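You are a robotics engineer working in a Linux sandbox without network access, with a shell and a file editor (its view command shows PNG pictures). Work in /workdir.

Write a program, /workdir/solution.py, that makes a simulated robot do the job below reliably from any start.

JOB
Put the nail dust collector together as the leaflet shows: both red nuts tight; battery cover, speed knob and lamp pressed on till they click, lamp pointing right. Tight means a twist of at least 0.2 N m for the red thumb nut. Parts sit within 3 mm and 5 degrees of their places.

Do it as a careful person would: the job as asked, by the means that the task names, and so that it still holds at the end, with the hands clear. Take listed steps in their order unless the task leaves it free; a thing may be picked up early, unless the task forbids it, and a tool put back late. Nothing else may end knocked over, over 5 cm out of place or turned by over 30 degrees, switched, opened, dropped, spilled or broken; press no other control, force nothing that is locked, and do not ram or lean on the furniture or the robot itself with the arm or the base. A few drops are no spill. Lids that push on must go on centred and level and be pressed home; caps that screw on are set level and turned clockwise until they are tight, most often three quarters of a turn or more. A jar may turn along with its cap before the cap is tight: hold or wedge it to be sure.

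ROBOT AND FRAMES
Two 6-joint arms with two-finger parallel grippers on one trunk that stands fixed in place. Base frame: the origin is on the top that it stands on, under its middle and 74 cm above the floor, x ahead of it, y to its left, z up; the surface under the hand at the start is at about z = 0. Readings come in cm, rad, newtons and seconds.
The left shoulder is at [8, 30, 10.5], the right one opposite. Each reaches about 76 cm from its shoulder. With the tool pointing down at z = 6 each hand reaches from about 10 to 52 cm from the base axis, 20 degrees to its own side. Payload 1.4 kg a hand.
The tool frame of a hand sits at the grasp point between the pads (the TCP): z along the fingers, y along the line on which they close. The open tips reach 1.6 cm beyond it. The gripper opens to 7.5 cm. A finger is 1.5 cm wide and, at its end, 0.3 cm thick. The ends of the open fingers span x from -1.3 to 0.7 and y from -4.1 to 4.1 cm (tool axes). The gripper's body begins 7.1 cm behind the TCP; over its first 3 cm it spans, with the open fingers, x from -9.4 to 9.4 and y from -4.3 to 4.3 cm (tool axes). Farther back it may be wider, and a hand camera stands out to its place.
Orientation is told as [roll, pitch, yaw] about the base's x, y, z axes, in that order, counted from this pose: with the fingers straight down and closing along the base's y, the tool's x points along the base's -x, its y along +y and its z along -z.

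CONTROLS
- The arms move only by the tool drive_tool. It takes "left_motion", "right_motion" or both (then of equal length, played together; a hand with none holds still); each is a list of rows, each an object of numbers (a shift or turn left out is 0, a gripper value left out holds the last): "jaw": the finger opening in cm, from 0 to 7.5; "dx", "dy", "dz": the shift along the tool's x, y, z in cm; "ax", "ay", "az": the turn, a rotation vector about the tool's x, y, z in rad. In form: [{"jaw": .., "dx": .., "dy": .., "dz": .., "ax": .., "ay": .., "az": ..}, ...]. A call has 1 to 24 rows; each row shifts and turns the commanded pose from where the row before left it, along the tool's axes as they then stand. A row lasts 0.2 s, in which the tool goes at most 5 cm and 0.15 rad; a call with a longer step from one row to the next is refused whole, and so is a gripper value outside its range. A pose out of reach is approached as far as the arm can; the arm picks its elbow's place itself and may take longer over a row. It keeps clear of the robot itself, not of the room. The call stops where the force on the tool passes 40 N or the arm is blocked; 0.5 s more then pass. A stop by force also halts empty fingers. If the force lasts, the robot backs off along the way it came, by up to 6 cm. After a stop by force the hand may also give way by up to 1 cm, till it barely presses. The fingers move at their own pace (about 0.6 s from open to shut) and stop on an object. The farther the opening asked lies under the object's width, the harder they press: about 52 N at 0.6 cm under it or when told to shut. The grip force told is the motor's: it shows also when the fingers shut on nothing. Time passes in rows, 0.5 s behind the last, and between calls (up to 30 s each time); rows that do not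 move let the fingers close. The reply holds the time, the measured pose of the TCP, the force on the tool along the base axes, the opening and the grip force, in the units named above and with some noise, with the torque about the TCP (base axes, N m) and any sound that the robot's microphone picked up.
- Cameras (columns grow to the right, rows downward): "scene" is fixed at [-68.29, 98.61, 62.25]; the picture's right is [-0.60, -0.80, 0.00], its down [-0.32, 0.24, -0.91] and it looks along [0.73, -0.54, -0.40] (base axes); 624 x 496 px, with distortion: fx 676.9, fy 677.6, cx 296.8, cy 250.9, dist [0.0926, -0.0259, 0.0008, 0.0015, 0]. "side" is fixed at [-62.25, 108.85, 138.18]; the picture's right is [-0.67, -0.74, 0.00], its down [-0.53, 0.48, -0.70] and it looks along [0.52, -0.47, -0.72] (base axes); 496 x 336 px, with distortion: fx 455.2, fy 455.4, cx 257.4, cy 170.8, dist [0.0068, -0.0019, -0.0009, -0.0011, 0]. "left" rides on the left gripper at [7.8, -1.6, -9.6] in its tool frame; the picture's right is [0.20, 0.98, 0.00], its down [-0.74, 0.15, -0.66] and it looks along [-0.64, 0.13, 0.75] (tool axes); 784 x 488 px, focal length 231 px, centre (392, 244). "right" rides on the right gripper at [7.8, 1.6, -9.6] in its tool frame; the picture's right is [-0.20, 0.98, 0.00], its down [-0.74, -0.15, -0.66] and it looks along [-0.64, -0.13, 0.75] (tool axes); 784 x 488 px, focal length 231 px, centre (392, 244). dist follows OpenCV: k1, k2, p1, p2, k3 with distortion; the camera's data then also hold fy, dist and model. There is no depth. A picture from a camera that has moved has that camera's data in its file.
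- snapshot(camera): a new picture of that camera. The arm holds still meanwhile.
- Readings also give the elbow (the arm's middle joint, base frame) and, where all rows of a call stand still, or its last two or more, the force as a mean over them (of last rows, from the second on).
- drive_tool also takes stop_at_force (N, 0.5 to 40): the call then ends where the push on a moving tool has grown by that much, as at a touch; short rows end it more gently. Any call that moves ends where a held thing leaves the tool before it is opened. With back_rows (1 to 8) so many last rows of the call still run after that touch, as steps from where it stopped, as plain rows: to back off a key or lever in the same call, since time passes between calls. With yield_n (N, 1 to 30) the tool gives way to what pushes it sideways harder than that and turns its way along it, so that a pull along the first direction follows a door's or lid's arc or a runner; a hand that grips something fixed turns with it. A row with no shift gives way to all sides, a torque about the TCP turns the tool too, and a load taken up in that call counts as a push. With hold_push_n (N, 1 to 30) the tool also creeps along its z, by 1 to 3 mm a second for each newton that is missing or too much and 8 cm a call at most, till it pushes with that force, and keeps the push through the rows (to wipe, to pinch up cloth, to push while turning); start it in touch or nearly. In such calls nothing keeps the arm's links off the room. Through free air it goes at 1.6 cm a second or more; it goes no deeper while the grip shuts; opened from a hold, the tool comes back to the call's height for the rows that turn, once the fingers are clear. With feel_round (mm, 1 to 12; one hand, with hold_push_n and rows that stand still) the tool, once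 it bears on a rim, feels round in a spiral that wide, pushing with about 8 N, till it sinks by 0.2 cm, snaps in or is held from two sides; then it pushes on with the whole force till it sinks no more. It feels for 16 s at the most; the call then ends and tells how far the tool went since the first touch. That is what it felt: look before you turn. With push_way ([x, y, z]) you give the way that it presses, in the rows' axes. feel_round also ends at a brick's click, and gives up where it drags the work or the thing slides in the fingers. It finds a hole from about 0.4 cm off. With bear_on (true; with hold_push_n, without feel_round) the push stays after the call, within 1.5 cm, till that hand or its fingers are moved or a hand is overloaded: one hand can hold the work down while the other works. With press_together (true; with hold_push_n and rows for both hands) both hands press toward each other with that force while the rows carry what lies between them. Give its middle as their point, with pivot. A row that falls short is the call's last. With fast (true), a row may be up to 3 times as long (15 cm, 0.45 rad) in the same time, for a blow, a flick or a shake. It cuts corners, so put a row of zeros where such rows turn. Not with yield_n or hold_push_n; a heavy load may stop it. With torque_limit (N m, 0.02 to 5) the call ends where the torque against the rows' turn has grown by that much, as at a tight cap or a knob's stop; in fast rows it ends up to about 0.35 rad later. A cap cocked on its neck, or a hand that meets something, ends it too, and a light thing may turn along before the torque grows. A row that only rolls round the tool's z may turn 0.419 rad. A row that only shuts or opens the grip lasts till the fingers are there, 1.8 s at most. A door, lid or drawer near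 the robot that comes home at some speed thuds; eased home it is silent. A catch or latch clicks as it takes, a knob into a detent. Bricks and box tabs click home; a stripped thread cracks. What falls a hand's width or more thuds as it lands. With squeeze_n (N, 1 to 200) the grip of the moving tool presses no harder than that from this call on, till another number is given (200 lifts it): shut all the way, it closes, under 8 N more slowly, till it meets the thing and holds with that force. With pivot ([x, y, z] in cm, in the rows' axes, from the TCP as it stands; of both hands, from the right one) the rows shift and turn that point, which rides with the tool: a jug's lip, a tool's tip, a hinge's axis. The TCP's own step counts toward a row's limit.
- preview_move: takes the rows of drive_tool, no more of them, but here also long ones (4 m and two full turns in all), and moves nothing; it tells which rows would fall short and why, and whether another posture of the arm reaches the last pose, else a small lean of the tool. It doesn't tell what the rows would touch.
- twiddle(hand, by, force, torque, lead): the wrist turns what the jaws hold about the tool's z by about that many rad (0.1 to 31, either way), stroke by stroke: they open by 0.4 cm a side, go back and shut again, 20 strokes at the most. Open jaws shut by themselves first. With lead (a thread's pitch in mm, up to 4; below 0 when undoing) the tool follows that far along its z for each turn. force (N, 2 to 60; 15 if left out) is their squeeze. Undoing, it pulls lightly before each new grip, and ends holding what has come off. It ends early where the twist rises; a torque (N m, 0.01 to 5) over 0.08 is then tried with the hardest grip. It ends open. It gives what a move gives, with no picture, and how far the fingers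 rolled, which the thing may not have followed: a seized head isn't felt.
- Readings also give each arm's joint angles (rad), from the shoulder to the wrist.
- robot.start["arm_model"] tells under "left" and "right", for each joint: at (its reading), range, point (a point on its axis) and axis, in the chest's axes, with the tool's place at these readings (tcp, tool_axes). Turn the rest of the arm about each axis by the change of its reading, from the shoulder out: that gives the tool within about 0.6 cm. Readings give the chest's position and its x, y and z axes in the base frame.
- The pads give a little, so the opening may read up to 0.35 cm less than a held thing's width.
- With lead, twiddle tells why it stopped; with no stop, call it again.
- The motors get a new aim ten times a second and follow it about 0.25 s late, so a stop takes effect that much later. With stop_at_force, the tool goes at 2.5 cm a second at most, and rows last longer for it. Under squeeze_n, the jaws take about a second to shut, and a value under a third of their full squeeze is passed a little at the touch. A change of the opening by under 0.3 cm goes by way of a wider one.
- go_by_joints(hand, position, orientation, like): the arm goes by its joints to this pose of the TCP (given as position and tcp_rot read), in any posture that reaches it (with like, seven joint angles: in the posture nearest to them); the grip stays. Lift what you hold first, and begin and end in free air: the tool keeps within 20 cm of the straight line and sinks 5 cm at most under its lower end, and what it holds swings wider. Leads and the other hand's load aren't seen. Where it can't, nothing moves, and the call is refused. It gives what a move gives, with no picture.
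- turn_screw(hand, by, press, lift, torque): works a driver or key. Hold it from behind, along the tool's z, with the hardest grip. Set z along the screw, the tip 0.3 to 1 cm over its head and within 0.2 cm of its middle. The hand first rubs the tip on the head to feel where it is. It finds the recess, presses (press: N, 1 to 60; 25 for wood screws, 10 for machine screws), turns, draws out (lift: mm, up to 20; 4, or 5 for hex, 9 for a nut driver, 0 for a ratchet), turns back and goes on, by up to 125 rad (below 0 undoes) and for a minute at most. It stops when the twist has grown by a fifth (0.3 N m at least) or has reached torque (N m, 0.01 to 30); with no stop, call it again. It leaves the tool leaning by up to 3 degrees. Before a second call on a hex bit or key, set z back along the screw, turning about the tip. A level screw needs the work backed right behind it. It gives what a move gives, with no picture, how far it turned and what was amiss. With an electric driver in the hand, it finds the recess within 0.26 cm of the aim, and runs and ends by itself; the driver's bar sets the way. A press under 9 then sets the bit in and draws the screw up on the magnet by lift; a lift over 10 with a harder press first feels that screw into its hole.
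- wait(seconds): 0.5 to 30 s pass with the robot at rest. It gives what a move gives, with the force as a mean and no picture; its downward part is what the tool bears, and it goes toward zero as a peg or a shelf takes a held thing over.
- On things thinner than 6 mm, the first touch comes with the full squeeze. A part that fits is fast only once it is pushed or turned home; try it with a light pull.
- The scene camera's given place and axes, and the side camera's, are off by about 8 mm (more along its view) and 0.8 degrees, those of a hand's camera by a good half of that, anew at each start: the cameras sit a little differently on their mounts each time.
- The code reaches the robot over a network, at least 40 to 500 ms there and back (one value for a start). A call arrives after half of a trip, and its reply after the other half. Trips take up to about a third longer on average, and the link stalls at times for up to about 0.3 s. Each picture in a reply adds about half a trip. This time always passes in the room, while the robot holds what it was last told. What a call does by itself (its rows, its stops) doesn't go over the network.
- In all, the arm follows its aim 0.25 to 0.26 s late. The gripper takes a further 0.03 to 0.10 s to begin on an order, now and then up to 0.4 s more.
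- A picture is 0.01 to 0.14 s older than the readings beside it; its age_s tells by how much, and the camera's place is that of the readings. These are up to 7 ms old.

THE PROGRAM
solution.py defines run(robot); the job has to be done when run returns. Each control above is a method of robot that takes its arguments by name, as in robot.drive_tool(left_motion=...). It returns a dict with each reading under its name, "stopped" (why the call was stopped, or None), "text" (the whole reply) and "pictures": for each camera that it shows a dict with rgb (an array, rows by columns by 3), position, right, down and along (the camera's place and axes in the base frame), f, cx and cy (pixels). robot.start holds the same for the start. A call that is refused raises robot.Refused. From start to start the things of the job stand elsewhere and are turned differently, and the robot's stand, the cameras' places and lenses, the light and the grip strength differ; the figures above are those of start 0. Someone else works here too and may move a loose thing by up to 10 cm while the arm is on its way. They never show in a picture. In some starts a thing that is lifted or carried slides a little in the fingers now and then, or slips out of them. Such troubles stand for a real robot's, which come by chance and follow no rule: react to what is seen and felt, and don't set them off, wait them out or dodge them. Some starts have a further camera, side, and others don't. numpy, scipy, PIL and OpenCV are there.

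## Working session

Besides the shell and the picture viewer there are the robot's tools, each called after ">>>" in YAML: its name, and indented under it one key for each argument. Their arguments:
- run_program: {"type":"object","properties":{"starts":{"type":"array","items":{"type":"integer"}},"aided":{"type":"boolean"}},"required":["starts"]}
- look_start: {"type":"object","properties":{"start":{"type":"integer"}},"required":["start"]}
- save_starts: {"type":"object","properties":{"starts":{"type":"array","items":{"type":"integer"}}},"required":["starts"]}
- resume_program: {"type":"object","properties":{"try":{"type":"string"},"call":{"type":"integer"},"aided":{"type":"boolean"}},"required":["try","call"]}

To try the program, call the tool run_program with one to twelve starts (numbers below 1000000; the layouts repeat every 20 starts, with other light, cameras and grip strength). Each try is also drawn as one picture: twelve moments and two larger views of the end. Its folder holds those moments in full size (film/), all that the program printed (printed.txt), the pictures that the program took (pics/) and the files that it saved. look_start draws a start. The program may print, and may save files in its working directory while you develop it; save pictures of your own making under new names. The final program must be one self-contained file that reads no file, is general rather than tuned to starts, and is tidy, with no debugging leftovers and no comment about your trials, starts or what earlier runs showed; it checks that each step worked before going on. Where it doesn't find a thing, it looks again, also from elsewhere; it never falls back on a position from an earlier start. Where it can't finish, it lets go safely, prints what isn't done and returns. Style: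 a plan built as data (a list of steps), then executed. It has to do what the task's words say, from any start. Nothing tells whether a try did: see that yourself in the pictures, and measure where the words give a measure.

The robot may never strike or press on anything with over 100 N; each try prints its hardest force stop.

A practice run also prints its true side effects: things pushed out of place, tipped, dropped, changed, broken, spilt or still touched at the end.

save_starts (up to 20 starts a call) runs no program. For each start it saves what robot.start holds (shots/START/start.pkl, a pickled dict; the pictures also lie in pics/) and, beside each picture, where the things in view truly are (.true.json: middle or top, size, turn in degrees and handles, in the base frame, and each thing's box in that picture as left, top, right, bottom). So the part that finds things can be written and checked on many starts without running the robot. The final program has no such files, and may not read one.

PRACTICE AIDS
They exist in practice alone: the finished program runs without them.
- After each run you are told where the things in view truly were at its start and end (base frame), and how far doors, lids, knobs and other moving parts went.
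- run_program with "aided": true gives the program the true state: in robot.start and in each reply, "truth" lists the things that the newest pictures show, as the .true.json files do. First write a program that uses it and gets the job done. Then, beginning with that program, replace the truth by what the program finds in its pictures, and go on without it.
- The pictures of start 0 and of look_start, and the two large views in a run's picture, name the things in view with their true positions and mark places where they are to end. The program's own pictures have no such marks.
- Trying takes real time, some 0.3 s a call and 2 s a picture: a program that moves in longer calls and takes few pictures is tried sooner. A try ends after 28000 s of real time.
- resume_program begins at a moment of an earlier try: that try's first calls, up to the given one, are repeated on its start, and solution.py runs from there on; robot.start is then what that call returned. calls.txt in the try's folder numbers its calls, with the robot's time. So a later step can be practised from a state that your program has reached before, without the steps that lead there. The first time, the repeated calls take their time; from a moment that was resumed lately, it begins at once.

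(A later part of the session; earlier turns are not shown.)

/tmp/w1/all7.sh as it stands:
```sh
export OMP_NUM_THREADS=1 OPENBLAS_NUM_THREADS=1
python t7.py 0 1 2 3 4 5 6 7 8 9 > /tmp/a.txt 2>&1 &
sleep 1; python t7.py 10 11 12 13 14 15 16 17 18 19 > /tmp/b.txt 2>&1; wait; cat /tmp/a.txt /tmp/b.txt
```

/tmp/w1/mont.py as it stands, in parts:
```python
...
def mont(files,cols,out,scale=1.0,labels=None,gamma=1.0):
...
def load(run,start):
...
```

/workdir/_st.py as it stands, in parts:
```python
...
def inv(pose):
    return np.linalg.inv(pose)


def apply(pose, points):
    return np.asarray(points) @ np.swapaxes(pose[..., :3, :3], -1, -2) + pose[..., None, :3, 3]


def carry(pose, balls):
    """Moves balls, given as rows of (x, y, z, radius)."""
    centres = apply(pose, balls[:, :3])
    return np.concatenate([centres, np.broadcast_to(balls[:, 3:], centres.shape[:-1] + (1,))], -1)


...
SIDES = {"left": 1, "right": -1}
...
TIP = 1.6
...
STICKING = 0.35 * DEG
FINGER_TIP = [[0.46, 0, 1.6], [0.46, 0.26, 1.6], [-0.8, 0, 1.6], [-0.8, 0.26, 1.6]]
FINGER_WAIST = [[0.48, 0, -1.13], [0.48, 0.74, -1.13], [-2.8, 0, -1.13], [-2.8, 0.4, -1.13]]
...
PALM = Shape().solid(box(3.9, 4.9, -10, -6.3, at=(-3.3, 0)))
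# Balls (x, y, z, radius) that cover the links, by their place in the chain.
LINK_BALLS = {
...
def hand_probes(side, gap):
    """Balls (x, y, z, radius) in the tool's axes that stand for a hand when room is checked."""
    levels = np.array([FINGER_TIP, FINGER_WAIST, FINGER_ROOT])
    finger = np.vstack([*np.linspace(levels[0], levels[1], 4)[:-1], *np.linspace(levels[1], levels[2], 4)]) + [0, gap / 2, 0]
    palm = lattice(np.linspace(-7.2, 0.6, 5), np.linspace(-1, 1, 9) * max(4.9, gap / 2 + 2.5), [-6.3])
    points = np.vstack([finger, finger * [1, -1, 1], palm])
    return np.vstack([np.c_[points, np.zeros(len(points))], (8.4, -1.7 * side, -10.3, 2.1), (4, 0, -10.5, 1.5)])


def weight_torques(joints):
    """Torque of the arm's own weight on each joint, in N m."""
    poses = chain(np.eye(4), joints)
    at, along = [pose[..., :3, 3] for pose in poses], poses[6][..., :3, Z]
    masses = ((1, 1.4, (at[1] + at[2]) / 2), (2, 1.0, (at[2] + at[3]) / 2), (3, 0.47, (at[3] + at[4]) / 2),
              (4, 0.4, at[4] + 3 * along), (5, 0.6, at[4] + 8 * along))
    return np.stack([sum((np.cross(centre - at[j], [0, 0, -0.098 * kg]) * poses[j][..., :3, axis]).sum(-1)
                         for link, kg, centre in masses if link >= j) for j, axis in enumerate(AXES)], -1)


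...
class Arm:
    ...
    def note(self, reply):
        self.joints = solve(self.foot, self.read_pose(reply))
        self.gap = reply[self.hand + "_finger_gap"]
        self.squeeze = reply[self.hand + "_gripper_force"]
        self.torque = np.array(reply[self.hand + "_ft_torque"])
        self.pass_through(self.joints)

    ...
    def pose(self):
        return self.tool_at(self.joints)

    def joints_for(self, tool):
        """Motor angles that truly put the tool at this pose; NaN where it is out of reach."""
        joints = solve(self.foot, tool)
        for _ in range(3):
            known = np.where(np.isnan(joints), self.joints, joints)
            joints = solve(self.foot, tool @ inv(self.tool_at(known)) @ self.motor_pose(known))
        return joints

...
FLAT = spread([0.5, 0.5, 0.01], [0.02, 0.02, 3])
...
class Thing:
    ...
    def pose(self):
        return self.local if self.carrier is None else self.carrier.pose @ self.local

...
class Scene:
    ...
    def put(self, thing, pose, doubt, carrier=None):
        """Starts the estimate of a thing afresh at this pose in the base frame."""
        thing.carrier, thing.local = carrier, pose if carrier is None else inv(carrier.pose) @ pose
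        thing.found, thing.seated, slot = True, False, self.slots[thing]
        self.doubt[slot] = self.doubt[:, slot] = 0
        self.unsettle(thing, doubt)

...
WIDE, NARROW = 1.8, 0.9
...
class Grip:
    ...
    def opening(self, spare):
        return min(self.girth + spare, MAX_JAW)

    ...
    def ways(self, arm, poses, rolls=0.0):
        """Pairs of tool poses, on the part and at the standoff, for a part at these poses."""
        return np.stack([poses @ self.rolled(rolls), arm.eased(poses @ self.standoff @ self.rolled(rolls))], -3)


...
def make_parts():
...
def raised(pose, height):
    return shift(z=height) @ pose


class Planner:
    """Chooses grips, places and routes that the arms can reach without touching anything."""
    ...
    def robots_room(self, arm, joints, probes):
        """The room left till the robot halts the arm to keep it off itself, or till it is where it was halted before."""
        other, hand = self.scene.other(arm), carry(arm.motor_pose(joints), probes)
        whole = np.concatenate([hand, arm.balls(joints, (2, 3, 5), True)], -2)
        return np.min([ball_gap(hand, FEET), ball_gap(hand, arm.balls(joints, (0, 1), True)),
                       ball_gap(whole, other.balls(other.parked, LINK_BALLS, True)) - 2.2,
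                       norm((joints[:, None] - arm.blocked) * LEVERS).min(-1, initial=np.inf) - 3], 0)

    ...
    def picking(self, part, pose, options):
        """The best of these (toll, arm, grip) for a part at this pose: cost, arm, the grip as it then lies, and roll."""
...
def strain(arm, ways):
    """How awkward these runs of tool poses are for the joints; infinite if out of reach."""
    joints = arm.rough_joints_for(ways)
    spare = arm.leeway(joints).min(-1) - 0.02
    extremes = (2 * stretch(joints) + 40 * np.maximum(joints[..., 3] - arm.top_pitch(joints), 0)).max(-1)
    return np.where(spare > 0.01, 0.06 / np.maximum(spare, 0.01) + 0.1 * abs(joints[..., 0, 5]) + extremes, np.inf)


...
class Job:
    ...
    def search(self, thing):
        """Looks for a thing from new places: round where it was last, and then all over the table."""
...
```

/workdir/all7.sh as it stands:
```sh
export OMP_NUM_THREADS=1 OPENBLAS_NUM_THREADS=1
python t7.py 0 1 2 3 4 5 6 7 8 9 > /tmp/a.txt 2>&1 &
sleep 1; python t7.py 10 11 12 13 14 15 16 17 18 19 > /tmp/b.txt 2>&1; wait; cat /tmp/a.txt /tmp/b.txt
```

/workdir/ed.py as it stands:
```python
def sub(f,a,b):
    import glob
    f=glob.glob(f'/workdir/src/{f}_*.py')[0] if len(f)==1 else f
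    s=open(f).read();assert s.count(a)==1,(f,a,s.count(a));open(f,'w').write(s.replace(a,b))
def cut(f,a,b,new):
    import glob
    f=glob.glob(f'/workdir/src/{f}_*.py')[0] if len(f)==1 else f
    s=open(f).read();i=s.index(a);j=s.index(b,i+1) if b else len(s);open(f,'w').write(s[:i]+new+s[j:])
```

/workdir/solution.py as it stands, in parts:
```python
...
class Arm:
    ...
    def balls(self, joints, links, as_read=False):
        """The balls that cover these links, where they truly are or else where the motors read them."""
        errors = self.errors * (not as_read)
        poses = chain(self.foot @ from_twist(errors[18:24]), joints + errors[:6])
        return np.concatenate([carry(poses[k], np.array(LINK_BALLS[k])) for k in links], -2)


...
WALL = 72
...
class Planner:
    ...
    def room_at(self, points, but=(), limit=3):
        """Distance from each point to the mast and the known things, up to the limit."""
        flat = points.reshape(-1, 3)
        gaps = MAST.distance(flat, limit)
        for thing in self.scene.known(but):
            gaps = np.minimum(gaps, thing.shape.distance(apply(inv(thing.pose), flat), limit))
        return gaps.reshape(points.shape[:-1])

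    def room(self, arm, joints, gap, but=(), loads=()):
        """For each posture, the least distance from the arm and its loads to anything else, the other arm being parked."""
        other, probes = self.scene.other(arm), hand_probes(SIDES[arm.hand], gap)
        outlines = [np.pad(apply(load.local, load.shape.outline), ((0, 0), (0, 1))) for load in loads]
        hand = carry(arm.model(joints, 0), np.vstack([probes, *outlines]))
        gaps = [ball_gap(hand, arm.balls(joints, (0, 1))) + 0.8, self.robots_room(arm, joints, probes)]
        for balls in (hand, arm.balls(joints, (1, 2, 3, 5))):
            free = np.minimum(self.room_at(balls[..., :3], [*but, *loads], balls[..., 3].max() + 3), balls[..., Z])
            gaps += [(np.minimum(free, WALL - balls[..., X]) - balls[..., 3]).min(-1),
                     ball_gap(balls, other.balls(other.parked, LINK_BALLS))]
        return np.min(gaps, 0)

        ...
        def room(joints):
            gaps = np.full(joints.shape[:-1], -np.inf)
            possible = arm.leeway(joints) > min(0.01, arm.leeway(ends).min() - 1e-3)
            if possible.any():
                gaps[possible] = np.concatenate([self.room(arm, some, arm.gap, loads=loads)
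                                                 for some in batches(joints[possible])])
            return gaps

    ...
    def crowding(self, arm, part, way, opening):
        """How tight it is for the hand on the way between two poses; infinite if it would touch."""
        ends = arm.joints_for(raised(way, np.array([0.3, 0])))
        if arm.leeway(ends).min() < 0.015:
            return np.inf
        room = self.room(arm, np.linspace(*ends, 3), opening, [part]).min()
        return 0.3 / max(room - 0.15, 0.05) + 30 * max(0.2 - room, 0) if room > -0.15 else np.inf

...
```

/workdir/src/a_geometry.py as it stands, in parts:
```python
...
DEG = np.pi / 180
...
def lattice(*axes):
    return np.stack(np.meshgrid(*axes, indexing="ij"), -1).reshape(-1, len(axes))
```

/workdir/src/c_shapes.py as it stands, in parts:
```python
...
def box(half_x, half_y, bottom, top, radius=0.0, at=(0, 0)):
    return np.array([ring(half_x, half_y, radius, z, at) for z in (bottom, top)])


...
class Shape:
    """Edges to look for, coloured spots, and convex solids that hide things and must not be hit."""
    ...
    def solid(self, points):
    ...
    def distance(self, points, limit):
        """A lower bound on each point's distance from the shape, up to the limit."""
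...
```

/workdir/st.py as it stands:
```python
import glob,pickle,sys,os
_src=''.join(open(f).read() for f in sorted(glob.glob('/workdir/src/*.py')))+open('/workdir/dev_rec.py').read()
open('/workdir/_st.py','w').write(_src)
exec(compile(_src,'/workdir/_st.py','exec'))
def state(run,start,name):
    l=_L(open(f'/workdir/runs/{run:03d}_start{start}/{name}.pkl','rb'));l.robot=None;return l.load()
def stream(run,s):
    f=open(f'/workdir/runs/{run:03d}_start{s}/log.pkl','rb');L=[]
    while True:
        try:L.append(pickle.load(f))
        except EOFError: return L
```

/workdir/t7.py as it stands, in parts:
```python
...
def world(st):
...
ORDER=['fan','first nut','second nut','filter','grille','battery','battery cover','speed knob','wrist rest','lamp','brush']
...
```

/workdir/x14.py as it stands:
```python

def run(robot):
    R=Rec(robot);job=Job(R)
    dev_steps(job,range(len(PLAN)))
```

>>> run_program:
  starts: [41]
  aided: true

```text
start 41: the program ran to its end; ended at 739 s after 514 calls; force stops 0; side effects: none; picture: runs/040_start41/film.png
truly, at the start (base frame, cm): dust collector housing middle [37.7, 23.0, 4.8], turned -86.0 degrees; fan unit middle [21.2, -11.6, 2.0], turned -168.0 degrees; pleated filter middle [20.7, 50.1, 1.3], turned -177.0 degrees; metal grille middle [51.4, 56.1, 0.9], turned -38.0 degrees; battery pack middle [22.2, -25.7, 1.2], turned -78.0 degrees; dust brush middle [51.5, -33.1, 3.4], turned -72.0 degrees; wrist rest middle [49.3, -11.5, 1.7], turned -90.0 degrees; red thumb nut middle [14.1, 14.0, 0.8], turned -74.0 degrees; red thumb nut middle [65.1, -7.3, 0.8], turned -32.0 degrees; battery cover middle [37.4, -12.3, 0.9], turned 75.0 degrees; speed knob middle [36.6, -1.4, 0.9], turned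 -129.0 degrees; clip-on lamp middle [43.7, -26.9, 4.9], turned -12.0 degrees; dust collector leaflet middle [63.1, 18.8, 13.3], turned -90.0 degrees
truly, at the end (base frame, cm): dust collector housing middle [37.7, 23.0, 4.8], turned -86.0 degrees; fan unit middle [21.2, -11.6, 2.0], turned -168.0 degrees; pleated filter middle [20.7, 50.1, 1.3], turned -177.0 degrees; metal grille middle [51.4, 56.1, 0.9], turned -38.0 degrees; battery pack middle [22.2, -25.7, 1.2], turned -78.0 degrees; dust brush middle [51.5, -33.1, 3.4], turned -72.0 degrees; wrist rest middle [49.3, -11.5, 1.7], turned -90.0 degrees; red thumb nut middle [14.1, 14.0, 0.8], turned -74.0 degrees; red thumb nut middle [65.1, -7.3, 0.8], turned -32.0 degrees; battery cover middle [37.4, -12.3, 0.9], turned 75.0 degrees; speed knob middle [36.6, -1.4, 0.9], turned -129.0 degrees; clip-on lamp middle [43.7, -26.9, 4.9], turned -12.0 degrees; dust collector leaflet middle [63.1, 18.8, 13.3], turned -90.0 degrees; sealed white polish bottle middle [-17.4, -46.3, 2.9], turned -158.0 degrees; sealed teal polish bottle middle [-17.4, -39.3, 3.6], turned -169.0 degrees
[ 21.86  18.57   4.14] F [-0.2, 0.9, 0.6] [0.01, 0.03, 0.02] g 4.0 0.1   
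  #309 t717.9 l [ 21.92  18.52   3.83] F [0.1, -0.3, 0.1] [0.0, 0.06, 0.01] g 4.0 0.1   
  #310 t720.5 l [ 21.84  18.58   3.57] F [0.6, 0.2, 1.3] [0.02, 0.02, -0.01] g 4.0 0.0   
  #311 t723.0 l [ 21.81  18.57   3.28] F [-0.3, 0.0, 1.1] [0.01, 0.01, 0.0] g 4.0 0.1   
  #312 t725.6 l [ 21.76  18.52   2.90] F [-1.8, 2.9, 0.2] [0.04, 0.01, -0.04] g 4.0 0.1   
  #313 t728.3 l [ 21.80  18.55   2.73] F [0.7, 0.3, 1.0] [0.0, 0.04, 0.0] g 4.0 0.0   
  #314 t730.8 l [ 21.83  18.51   2.60] F [-1.3, 1.8, 1.5] [0.07, 0.05, -0.03] g 4.0 0.0   
  #315 t733.2 l [ 21.79  18.58   2.34] F [-0.2, 0.4, 0.8] [0.01, 0.03, 0.03] g 4.0 0.0   
  #316 t735.9 l [ 21.84  18.51   2.14] F [-0.4, 1.4, 1.5] [0.02, 0.03, -0.03] g 4.0 0.2   
PROBE -1.57 6 hit False d 6.072608439956307 behind 6.507350699322833 F [ 0.32  1.03 -1.10] r0 [ 0.13 -1.21 -1.10]
  #317 t739.0 l [ 21.70  18.67   6.47] F [0.2, 1.1, -3.3] [-0.04, -0.01, -0.06] g 4.0 0.0
```

```bash
cd /workdir && grep PROBE runs/040_start41/printed.txt | sed -E 's/([0-9]\.[0-9]{2})[0-9]+/\1/g'; cat > t62.py <<'E'
from dev import *
O=pickle.load(open('runs/040_start41/hand.pkl','rb'));ims=[]
for o in O:
    k=2.2;im=cv2.resize((255*(o['rgb'][:,:,::-1]/255.)**.6).astype(np.uint8),None,fx=k,fy=k,interpolation=cv2.INTER_CUBIC)
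    def pr(p): p=apply(inv(o['camera']),p);return (p[:,:2]/p[:,2:]*o['f']+[392,244])*k,p[:,2]
    B=np.vstack([carry(o['tool'],hand_probes(1,o['gap'])),o['balls']]);u,z=pr(B[:,:3])
    for a,zz,b in zip(u,z,B): cv2.circle(im,tuple(a.astype(int).tolist()),max(int(b[3]/zz*o['f']*k),1),(0,255,0),1)
    c=pr(apply(o['tool'],[[-2,0,-9]]))[0][0];ims.append(cv2.getRectSubPix(im,(520,520),tuple(c))[::-1,::-1].copy())
mont(ims[:6],3,'v/a.png')
E
python t62.py
```

```text
PROBE 0 6.3 hit True d 6.39 behind 4.47 F [ 0.07  1.69 -6.41] r0 [-6.03 -2.83 -0.81]
PROBE 0 7.5 hit True d 7.56 behind 4.94 F [-0.23 -0.85 -6.30] r0 [-7.72  0.27  0.25]
PROBE 0 8.3 hit True d 8.44 behind 5.26 F [ 1.76 -0.87 -7.90] r0 [-7.63  1.86 -1.91]
PROBE 0 9.1 hit False d 9.24 behind 6.54 F [ 1.02 -0.22 -0.90] r0 [-0.46 -0.20 -0.47]
PROBE 0 9.9 hit False d 9.95 behind 6.40 F [-0.75 -0.67 -1.09] r0 [ 1.12  1.72 -1.82]
PROBE 0.55 8.5 hit True d 8.54 behind 4.84 F [ 0.90  1.60 -7.01] r0 [-6.84 -4.72 -1.96]
PROBE 0.55 9.5 hit True d 9.52 behind 5.24 F [ 0.70  1.36 -6.71] r0 [-9.39 -5.43 -2.07]
PROBE 0.55 10.5 hit False d 10.63 behind 6.54 F [ 0.19  0.76 -1.00] r0 [ 1.10  2.19  1.86]
PROBE -0.55 8.5 hit True d 8.47 behind 4.97 F [-0.16 -0.85 -5.90] r0 [-7.56  4.18 -0.40]
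PROBE -0.55 9.5 hit True d 9.62 behind 5.37 F [ 0.94 -1.16 -6.61] r0 [-10.33   4.16  -2.20]
PROBE -0.55 10.5 hit False d 10.58 behind 6.52 F [ 0.76 -0.05 -0.50] r0 [-0.69  1.57 -1.20]
PROBE -1.57 4.4 hit False d 4.52 behind 6.43 F [ 1.01 -0.02  0.09] r0 [-0.49 -0.92  5.00]
PROBE -1.57 5.2 hit False d 5.25 behind 6.46 F [-0.43  0.27 -0.90] r0 [ 2.45 -2.45 -1.92]
PROBE -1.57 6 hit False d 6.07 behind 6.50 F [ 0.32  1.03 -1.10] r0 [ 0.13 -1.21 -1.10]
```

View /workdir/v/a.png

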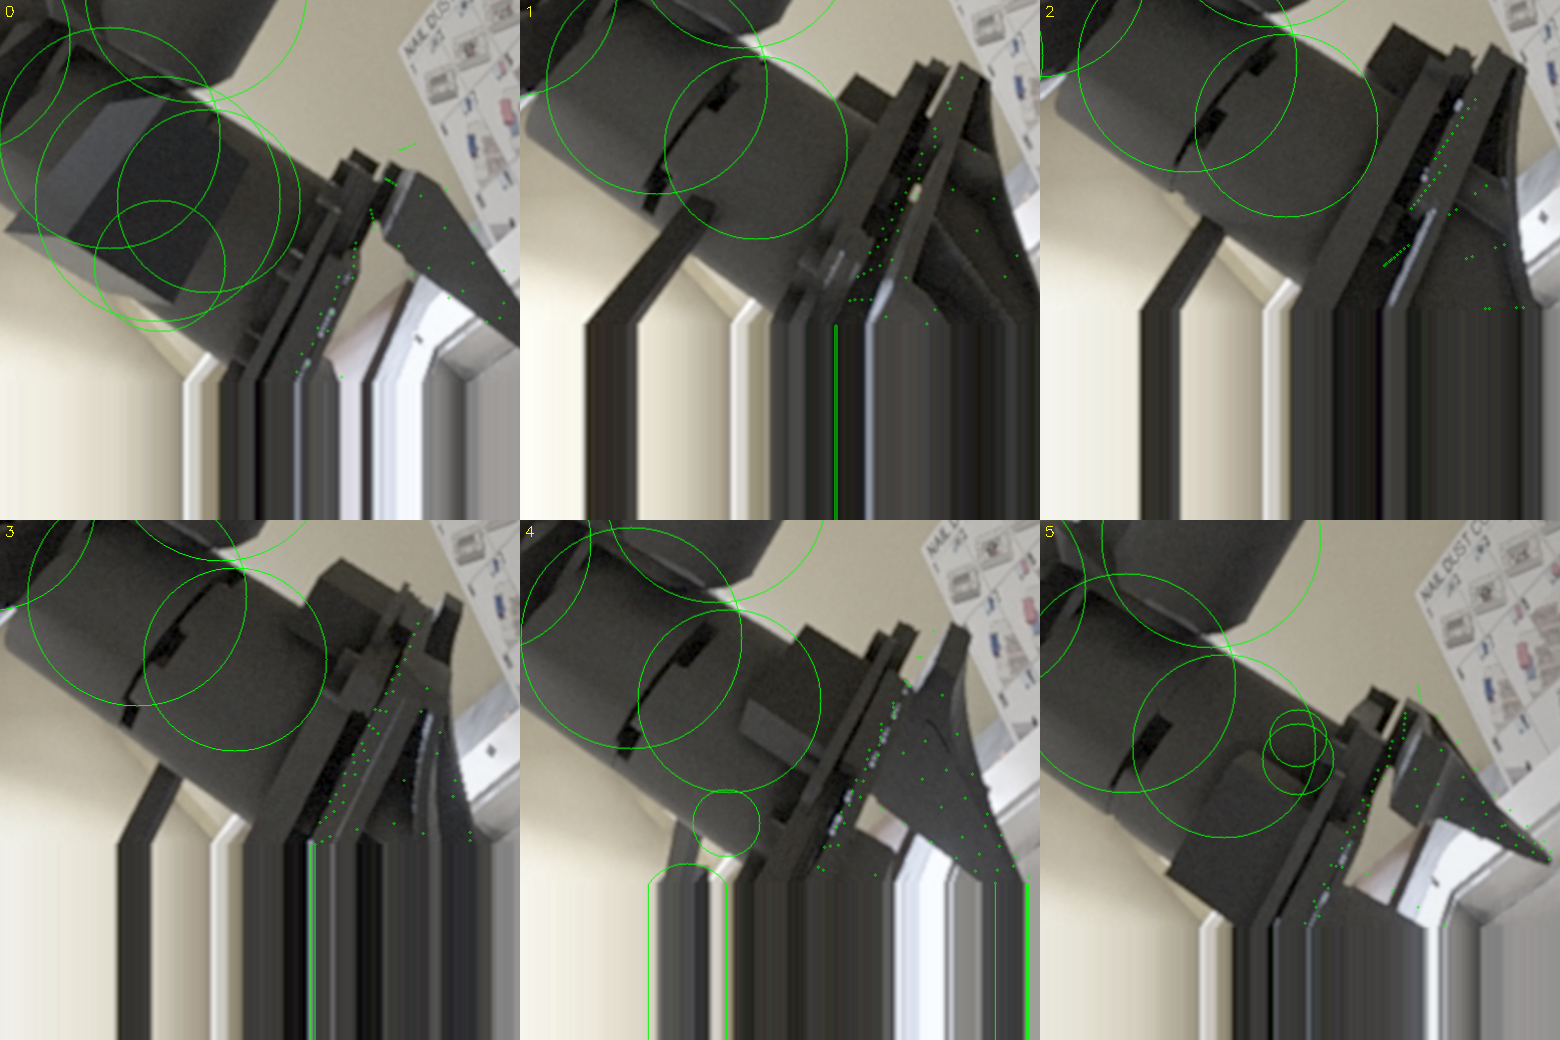

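```bash
cd /workdir && cat > t63.py <<'E'
exec(open('st.py').read())
job=state(35,108,'s10');L=stream(35,108);pl=job.planner;b=job.parts['brush']
import re
n0=int(re.search(r'STATE s10 call (\d+)',open('runs/035_start108/printed.txt').read()).group(1))
for n in range(n0+1,n0+14):
    if L[n][0]!='drive_tool': continue
    a=job.arms['right_motion' in L[n][1]];a.note(L[n][2]);hand=carry(a.pose,hand_probes(SIDES[a.hand],a.gap))
    print(n,a.hand[0],a.pose[:3,3],round((b.shape.distance(apply(inv(b.pose),hand[:,:3]),9)-hand[:,3]).min(),2),end=' | ')
print();print({p.name:(len(p.grips),len(p.steep_grips)) for p in make_parts()})
p=make_parts()[-1];import collections;D=collections.defaultdict(list)
for g in p.grips+p.steep_grips: D[round(np.arctan2(-g.pose[0,1],g.pose[1,1])/DEG)].append(round(g.tilt/DEG*np.sign(-g.pose[2,0])))
print(dict(sorted(D.items())))
E
python t63.py; cat > e13.py <<'E'
from ed import *
cut('d','FINGER_TIP =','# Balls (x, y, z, radius) that cover','''# A finger's corners at its tip and at four levels behind that.
FINGER_LEVELS = np.array([[(0.48, 0, z), (0.48, front, z), (x, 0, z), (x, back, z)] for z, front, x, back in (
    (TIP, 0.26, -0.8, 0.26), (-1.13, 0.74, -2.8, 0.4), (-4.1, 2.0, -5.7, 1.7), (-5.35, 2.4, -9, 2.4), (-6.9, 2.5, -9, 2.5))])
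FINGER = reduce(Shape.solid, map(np.vstack, itertools.pairwise(FINGER_LEVELS)), Shape())
PALM = Shape().solid(box(5, 4.9, -10, -6.3, at=(-4.4, 0)))
''')
cut('d','    levels = np.array([FINGER_TIP','\n\ndef weight_torques','''    finger = np.linspace(FINGER_LEVELS[:3], FINGER_LEVELS[1:4], 4)[1:].reshape(-1, 3)
    finger = np.vstack([FINGER_LEVELS[0], finger]) + [0, gap / 2, 0]
    palm = lattice(np.linspace(-9, 0.6, 6), np.linspace(-1, 1, 7) * max(4.9, gap / 2 + 2.5), [-6.3])
    points = np.pad(np.vstack([finger, finger * [1, -1, 1], palm]), ((0, 0), (0, 1)))
    return np.vstack([points, (8.4, -1.7 * side, -10.3, 2.1), (4, 0, -10.5, 1.5), (-7, -2, -9, 2.5), (-7, 2, -9, 2.5)])
''')
E
python e13.py; sed -n 1,22p src/a_geometry.py; grep -n "def solid" -A16 src/c_shapes.py; grep -n "FINGER_\|hand_probes\|hand_solids" src/*.py | cut -c1-90
```

```text
574 l [ 18.08  49.10  23.92] 6.9 | 575 r [46.55 -7.27 12.56] 4.9 | 576 r [46.56 -7.27 12.64] 5.07 | 578 r [43.22 -7.29  4.34] 1.88 | 580 r [43.26 -7.18  2.45] 0.95 | 582 r [43.29 -7.18  2.15] 0.84 | 583 r [43.28 -7.19  2.14] 0.78 | 584 r [43.07 -7.31  3.76] 1.82 | 586 r [ 33.48   4.98  15.78] 6.9 | 
{'filter': (24, 4), 'grille': (24, 4), 'fan': (144, 60), 'battery cover': (12, 5), 'battery': (24, 5), 'brush': (12, 5), 'wrist rest': (11, 3), 'speed knob': (12, 5), 'first nut': (12, 5), 'second nut': (12, 5), 'lamp': (79, 76)}
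{-165: [-8, -16, -24, -32, -39, -45, -52], -150: [-8, -16, -24, -32, -39, -45, -52], -135: [-8, -16, -24, -32, -39, -45, -52], -120: [-16, -24, -32, -39, -45, -52], -105: [-16, -24, -32, -39, -45, -52], -90: [-24, -32, -39, 59, -45, -52], -75: [-32, -39, 52, 59, -45, -52], -60: [-39, 45, 52, 59, -45, -52], -45: [39, 45, 52, 59, -45, -52], -30: [34, 39, 45, 52, 59, -52], -15: [34, 39, 45, 52, 59, -52], 0: [14, 21, 28, 34, 39, 45, 52, 59, -52], 15: [34, 39, 45, 52, 59, -52], 30: [34, 39, 45, 52, 59, -52], 45: [39, 45, 52, 59, -45, -52], 60: [-39, 45, 52, 59, -45, -52], 75: [-32, -39, 52, 59, -45, -52], 90: [-24, -32, -39, 59, -45, -52], 105: [-16, -24, -32, -39, -45, -52], 120: [-16, -24, -32, -39, -45, -52], 135: [-8, -16, -24, -32, -39, -45, -52], 150: [-8, -16, -24, -32, -39, -45, -52], 165: [-8, -16, -24, -32, -39, -45, -52], 180: [0, -8, -16, -24, -32, -39, -45, -52]}
"""Puts the nail dust collector together with two arms and their hand cameras.

The hand cameras survey the table, which also calibrates the arms. Each part is then
fetched, lined up with its place by eye, seated by feel and checked in a new picture.
Lengths are in cm and angles in rad; a pose is a 4 x 4 matrix, a twist is (shift, turn).
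"""
import itertools
import re
from contextlib import suppress
from copy import copy
from dataclasses import dataclass, replace

import cv2
import numpy as np
from scipy.linalg import block_diag
from scipy.sparse import csr_matrix
from scipy.sparse.csgraph import dijkstra
from scipy.spatial import ConvexHull, KDTree
from scipy.spatial.transform import Rotation

DEG = np.pi / 180
X, Y, Z = 0, 1, 2
62:    def solid(self, points):
63-        points = np.reshape(points, (-1, 3))
64-        planes = ConvexHull(points).equations
65-        planes = planes[np.unique(planes.round(3), axis=0, return_index=True)[1]]
66-        middle = (points.max(0) + points.min(0)) / 2
67-        self.solids.append((planes, middle, norm(points - middle).max()))
68-        self.radius = max(self.radius, norm(points).max())
69-        return self
70-
71-    def body(self, rings, weight=1.0, foot=0.5, head=1.0, solid=True):
72-        """Adds a stack of rings with all its edges; the end rings count `foot` and `head` times as much."""
73-        beside = np.roll(rings, -1, 1)
74-        up = unit(np.cross(rings[0], beside[0]).sum(0)) * np.ones_like(rings[0])
75-        faces = np.array([-up, *unit(np.cross(beside[1:] - rings[:-1], rings[1:] - beside[:-1])), up])
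76-        for k, m in np.ndindex(rings.shape[:2]):
77-            self.line(rings[k, m], beside[k, m], weight * {0: foot, len(rings) - 1: head}.get(k, 1), faces[[k, k + 1], m])
78-            if k:
src/d_arm.py:7:FINGER_LEVELS = np.array([[(0.48, 0, z), (0.48, front, z), (x, 0, z), (x, b
src/d_arm.py:9:FINGER = reduce(Shape.solid, map(np.vstack, itertools.pairwise(FINGER_LEVEL
src/d_arm.py:46:def hand_solids(gap):
src/d_arm.py:51:def hand_probes(side, gap):
src/d_arm.py:53:    finger = np.linspace(FINGER_LEVELS[:3], FINGER_LEVELS[1:4], 4)[1:].res
src/d_arm.py:54:    finger = np.vstack([FINGER_LEVELS[0], finger]) + [0, gap / 2, 0]
src/e_vision.py:56:        self.own_hand = hand_solids(arm.gap)
src/h_parts.py:50:                   for solid, at in hand_solids(gap))
src/i_planner.py:30:        other, probes = self.scene.other(arm), hand_probes(SIDES[arm.h
```

```bash
cd /workdir && cat > e14.py <<'E'
from ed import *
sub('a','from dataclasses import dataclass, replace\n','from dataclasses import dataclass, replace\nfrom functools import reduce\n')
sub('d','map(np.vstack, itertools.pairwise(FINGER_LEVELS))','itertools.pairwise(FINGER_LEVELS)')
cut('d','    finger = np.linspace(FINGER_LEVELS[:3]','    palm = ','''    edges = np.linspace(FINGER_LEVELS[:3], FINGER_LEVELS[1:4], 4)[1:].reshape(-1, 3)
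    flank = np.linspace(FINGER_LEVELS[2:4, 1], FINGER_LEVELS[2:4, 3], 5)[1:-1]
    finger = np.vstack([FINGER_LEVELS[0], edges, *flank]) + [0, gap / 2, 0]
''')
E
python e14.py; python t63.py; ERR=1 bash all7.sh | grep -v zero | cut -c1-250
```

```text
574 l [ 18.08  49.10  23.92] 6.5 | 575 r [46.55 -7.27 12.56] 4.9 | 576 r [46.56 -7.27 12.64] 5.07 | 578 r [43.22 -7.29  4.34] 1.72 | 580 r [43.26 -7.18  2.45] 0.65 | 582 r [43.29 -7.18  2.15] 0.57 | 583 r [43.28 -7.19  2.14] 0.49 | 584 r [43.07 -7.31  3.76] 1.48 | 586 r [ 33.48   4.98  15.78] 6.5 | 
{'filter': (24, 4), 'grille': (24, 4), 'fan': (144, 60), 'battery cover': (12, 5), 'battery': (24, 5), 'brush': (12, 5), 'wrist rest': (10, 3), 'speed knob': (12, 5), 'first nut': (12, 5), 'second nut': (12, 5), 'lamp': (75, 72)}
{-165: [-8, -16, -24, -32, -39, -45, -52], -150: [-8, -16, -24, -32, -39, -45, -52], -135: [-8, -16, -24, -32, -39, -45, -52], -120: [-16, -24, -32, -39, -45, -52], -105: [-16, -24, -32, -39, -45, -52], -90: [-24, -32, -39, 59, -45, -52], -75: [-32, -39, 59, -45, -52], -60: [-39, 52, 59, -45, -52], -45: [45, 52, 59, -45, -52], -30: [39, 45, 52, 59, -52], -15: [34, 39, 45, 52, 59, -52], 0: [14, 21, 28, 34, 39, 45, 52, 59, -52], 15: [34, 39, 45, 52, 59, -52], 30: [39, 45, 52, 59, -52], 45: [45, 52, 59, -45, -52], 60: [-39, 52, 59, -45, -52], 75: [-32, -39, 59, -45, -52], 90: [-24, -32, -39, 59, -45, -52], 105: [-16, -24, -32, -39, -45, -52], 120: [-16, -24, -32, -39, -45, -52], 135: [-8, -16, -24, -32, -39, -45, -52], 150: [-8, -16, -24, -32, -39, -45, -52], 165: [-8, -16, -24, -32, -39, -45, -52], 180: [0, -8, -16, -24, -32, -39, -45, -52]}
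0 26 fan l0 0.7|nut r0~l0 0.9 S120|nut r0~l0 0.9 S126|fil l0 0.9|gri l21L 1.5|bat l14 1.7|cov r0~l0 1.4 P0|kno l0 1.4 P0|res r39 2.4|lam r21w-0 1.5 P0|bru l28 1.7
1 21 fan l0 0.8|nut l0 0.9 S144|nut r34/-21(12)~l0 1.0 S108|fil l0 0.9|gri l8 1.3|bat r0~l0 1.5|cov l21 1.7 P0|kno l7 1.3 P0|res r0~l0 1.8|lam r14w-0~l8w-150 1.7 P0|bru r39 2.0
2 14 fan r0 0.8|nut r0 0.9 S174|nut r0 1.0 S102|fil l14 1.6|gri l21 1.6|bat r0 1.4|cov r0 1.3 P0|kno r7 1.3 P0|res r8/-11 1.9|lam r8w-150 1.5 P0|bru r21 1.7
3 14 fan r0 1.2|nut r0 1.5 S84|nut r0 1.3 S174|fil l0 0.9|gri l0 1.2|bat r21 2.4|cov r28 2.1 P7|kno r8 1.9 P0|res r0 2.0|lam r16w105 2.5 P16|bru r14 1.6
4 35 fan l0 0.7|nut r32/-21(11)~l0 0.9 S198|nut l8 1.6 S66|fil l0 0.8|gri l14 1.2|bat r28 2.2|cov r28 2.0 P0|kno r0~l8 1.9 P0|res l0 1.4|lam r0w180(11)~l28w-0(9) 7.4 P28|bru l21 1.4
5 31 fan l0 0.8|nut r34~l0 0.9 S150|nut l7/-6 1.2 S102|fil l0 0.8|gri l0 1.0|bat r0~l0 1.4|cov l7 1.3 P0|kno l7 1.3 P0|res r7~l8 1.9|lam r0w180~l8w-150 1.5 P0|bru l21 1.7
6 17 fan l0 0.8|nut l0 0.9 S126|nut l0 0.9 S120|fil l0 0.9|gri l34L 1.9|bat l34 2.3|cov r0~l0 1.5 P0|kno l7 1.2 P0|res r34 2.5|lam r0w180~l8w-135 1.8 P0|bru r21 1.5
7 23 fan l0 0.8|nut r0~l0 0.9 S132|nut l0 0.9 S114|fil l0 0.9|gri l0 1.1|bat r32(7)~l0 1.5|cov l21 1.7 P0|kno l0 1.2 P0|res r34/6(8)~l0 1.9|lam r8w-135~l8w-135 1.7 P0|bru l14 1.6
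8 21 fan l0 0.8|nut l0 0.9 S162|nut l0 1.0 S96|fil l0 0.8|gri l0 1.0|bat r0~l0 1.5|cov r0~l0 1.4 P0|kno r7 1.6 P0|res r28/-6(8)~l0 1.7|lam r14w-0~l0w180 1.5 P0|bru l21 1.6
9 20 fan r0 0.9|nut l0 1.0 S162|nut r8/-6 1.5 S96|fil l0 1.0|gri l21 1.6|bat r7 1.6|cov r7 1.4 P0|kno r7 2.0 P0|res r16 2.4|lam r14w-0~l14w-0 2.4 P0|bru r28 1.9
10 14 fan r0 0.8|nut r0 0.9 S102|nut r0 0.9 S144|fil r7 1.1|gri l28 1.6|bat r0 1.6|cov r0 1.4 P0|kno r0 1.2 P0|res r21 2.4|lam r0w180 1.8 P0|bru r34 2.0
11 16 fan r0 0.9|nut r0 1.3 S78|nut r0 1.0 S174|fil l21 1.6|gri l21 1.8|bat r34 2.6|cov r28 2.3 P0|kno r0 1.2 P0|res r21 2.1|lam r0w180~l34w15 2.1 P8|bru r14 1.4
12 14 fan r0 0.8|nut r8 1.8 S120|nut r0 0.9 S186|fil l0 1.1|gri l7L 1.3|bat r21 2.5|cov r21 2.4 P0|kno r0 1.2 P0|res r0 1.5|lam r24w90 3.0 P32|bru r14 1.7
13 41 fan r0 0.8|nut r0 1.0 S102|nut r32/-6(18)~r0 0.9 S150|fil r0 0.9|gri l39 2.1|bat r0 1.7|cov r0 1.6 P0|kno r0 1.2 P0|res r28 2.6|lam r32w135(7)~l28w-0 2.0 P0|bru r14 1.6
14 14 fan l0 0.8|nut l0 1.0 S198|nut l0 0.9 S168|fil l0 0.8|gri l14 1.3|bat r0 1.9|cov r0 1.9 P0|kno l0/6 1.2 P0|res r14 1.6|lam r8w-135 1.7 P0|bru l21 2.3
15 15 fan r0 1.1|nut r0 1.5 S72|nut r0 1.4 S192|fil l0 0.9|gri l0 1.1|bat r21 2.1|cov r21 1.9 P0|kno r14 2.5 P0|res r14 2.2|lam r16/11w135 2.6 P8|bru r14 1.5
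16 20 fan l0 0.8|nut l0 0.9 S144|nut l7 1.1 S108|fil l0 0.9|gri l0L 1.1|bat r8~l0 1.5|cov r0~l0 1.3 P0|kno l0 1.3 P0|res r24(7)~l0 1.9|lam r8w135~l0w180 1.8 P0|bru l14 1.7
17 27 fan l0 0.8|nut r8~l0 1.0 S120|nut l0 1.0 S132|fil l0 0.9|gri l0 1.1|bat r16 2.4|cov r16 2.2 P0|kno l7 1.3 P0|res r28 2.1|lam r21w-0 1.5 P0|bru r39~l7 1.5
18 17 fan r0 1.0|nut r0 1.3 S114|nut r0 1.2 S192|fil l0 1.1|gri l7 1.1|bat r14 2.3|cov r21 1.9 P8|kno r8 1.9 P0|res r24 2.1|lam r0w180~r16w120 2.3 P8|bru r14 1.5
19 20 fan r0 0.8|nut r34(7)~r0 1.1 S78|nut r0 0.9 S174|fil r7 1.0|gri l14L 1.8|bat r0 2.5|cov r14 2.1 P0|kno r0 1.3 P0|res r39 2.3|lam r24w90 2.8 P0|bru r21 2.3
```

```bash
cd /workdir && cat > e15.py <<'E'
from ed import *
sub('i','def room(self, arm, joints, gap, but=(), loads=()):','def room(self, arm, joints, gap, but=(), loads=(), height_weight=1):')
sub('i','''            free = np.minimum(self.room_at(balls[..., :3], [*but, *loads], balls[..., 3].max() + 3), balls[..., Z])
            gaps += [(np.minimum(free, WALL - balls[..., X]) - balls[..., 3]).min(-1),
''','''            free = np.minimum(self.room_at(balls[..., :3], [*but, *loads], balls[..., 3].max() + 3), WALL - balls[..., X])
            gaps += [np.minimum(free - balls[..., 3], height_weight * (balls[..., Z] - balls[..., 3])).min(-1),
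''')
sub('i','opening, [part]).min()\n        return 0.3 / max(room - 0.15, 0.05)','opening, [part], height_weight=3).min()\n        return 0.4 / max(room - 0.15, 0.06)')
E
python e15.py;  ERR=2 bash all7.sh | grep -v zero | cut -c1-250 | grep -E "!!|\([0-9]{2}\)"; cat src/*.py dev_rec.py x14.py > solution.py
```

```text
1 33 fan l0 0.9|nut l0 1.1 S144|nut r39/-11(10)~l0 1.1 S108|fil l0 0.9|gri l14L 1.4|bat r8~l0 1.7|cov l21 1.8 P0|kno l7 1.4 P0|res r0~l0 2.0|lam r14w-0~l8w-150 1.7 P0|bru r34 2.0
4 36 fan l0 1.1|nut r24(7)~l0 1.1 S198|nut l0/-6 1.2 S66|fil l0 0.8|gri l21 1.5|bat r28 2.5|cov r28 2.2 P0|kno r0~l8 2.0 P0|res l0 1.6|lam r0w180(11)~l28w-0(9) 7.2 P28|bru l21 1.5
13 65 fan r0 0.9|nut r0 1.1 S102|nut r32/-6(21)~r0 1.1 S150|fil r0 0.9|gri l34 2.1|bat r0 1.9|cov r0 1.7 P0|kno r0 1.4 P0|res r28 2.6|lam r24w135(7)~l21w-0 2.0 P0|bru r14 1.6
```

```bash
cd /workdir && cat > t64.py <<'E'
from t7 import *
for st in map(int,sys.argv[1:]):
  out=[]
  for e in range(3,11):
    os.environ['ERR']=str(e);sys.stdout=open('/dev/null','w');sc,arms,H,parts=world(st);sys.stdout=sys.__stdout__;pl=Planner(sc);parts={p.name:p for p in parts}
    sc.put(parts['fan'],H.pose@parts['fan'].seat,FLAT,H)
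    for n in ORDER[1:3]:
        p=parts[n];c,a,g,r=pl.picking(p,p.pose,[(0,a,g) for a in arms for g in p.grips])
        if c>4:
            if a is None: out.append('NONE');continue
            W=g.ways(a,p.pose,r);ends=a.joints_for(raised(W,np.array([.3,0])));out.append(f"{c:.0f} {a.hand[0]}{g.tilt/DEG:.0f}/{r/DEG:.0f} room {pl.room(a,np.linspace(*ends,3),g.opening(WIDE),[p],height_weight=3).min():.2f} rob {pl.robots_room(a,ends,hand_probes(SIDES[a.hand],4.3)).min():.2f} st {strain(a,W):.1f}");at=p.pose[:2,3]
  print(st,at,H.pose[:2,3],*out,sep='\n  ')
E
python t64.py 13 4
```

```text
13
  [ 16.40 -31.80]
  [ 31.00 -20.60]
  8 r32/-11 room 0.25 rob 0.25 st 0.2
  19 r32/-6 room -0.11 rob -0.10 st 0.2
  5 r39/0 room 0.29 rob 0.29 st 0.3
  10 r24/-11 room 0.21 rob 0.21 st 0.2
  6 r32/-11 room 0.39 rob 0.39 st 0.3
  15 r32/-6 room 0.02 rob 0.43 st 0.3
4
  [ 13.00 -33.40]
  [ 33.10  23.50]
  12 r16/-16 room 0.18 rob 0.20 st 0.3
  6 r8/16 room 0.38 rob 0.39 st 0.3
  6 r8/16 room 0.38 rob 0.39 st 0.3
  8 r39/-16 room 0.31 rob 0.46 st 0.5
  12 r16/-16 room 0.18 rob 0.20 st 0.3
  11 r32/-21 room 0.24 rob 0.24 st 0.4
  9 r32/-21 room 0.30 rob 0.30 st 0.4
```

```bash
cd /workdir && python - <<'E'
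from ed import *
sub('i','if room > -0.15 else np.inf','if room > -0.4 else np.inf')
E
cat src/*.py dev_rec.py x14.py > solution.py; rm -rf src_bak41; cp -r src src_bak41; df -h /workdir | tail -1
```

```text
/dev/vda        252G   20G   62G  25% /
```

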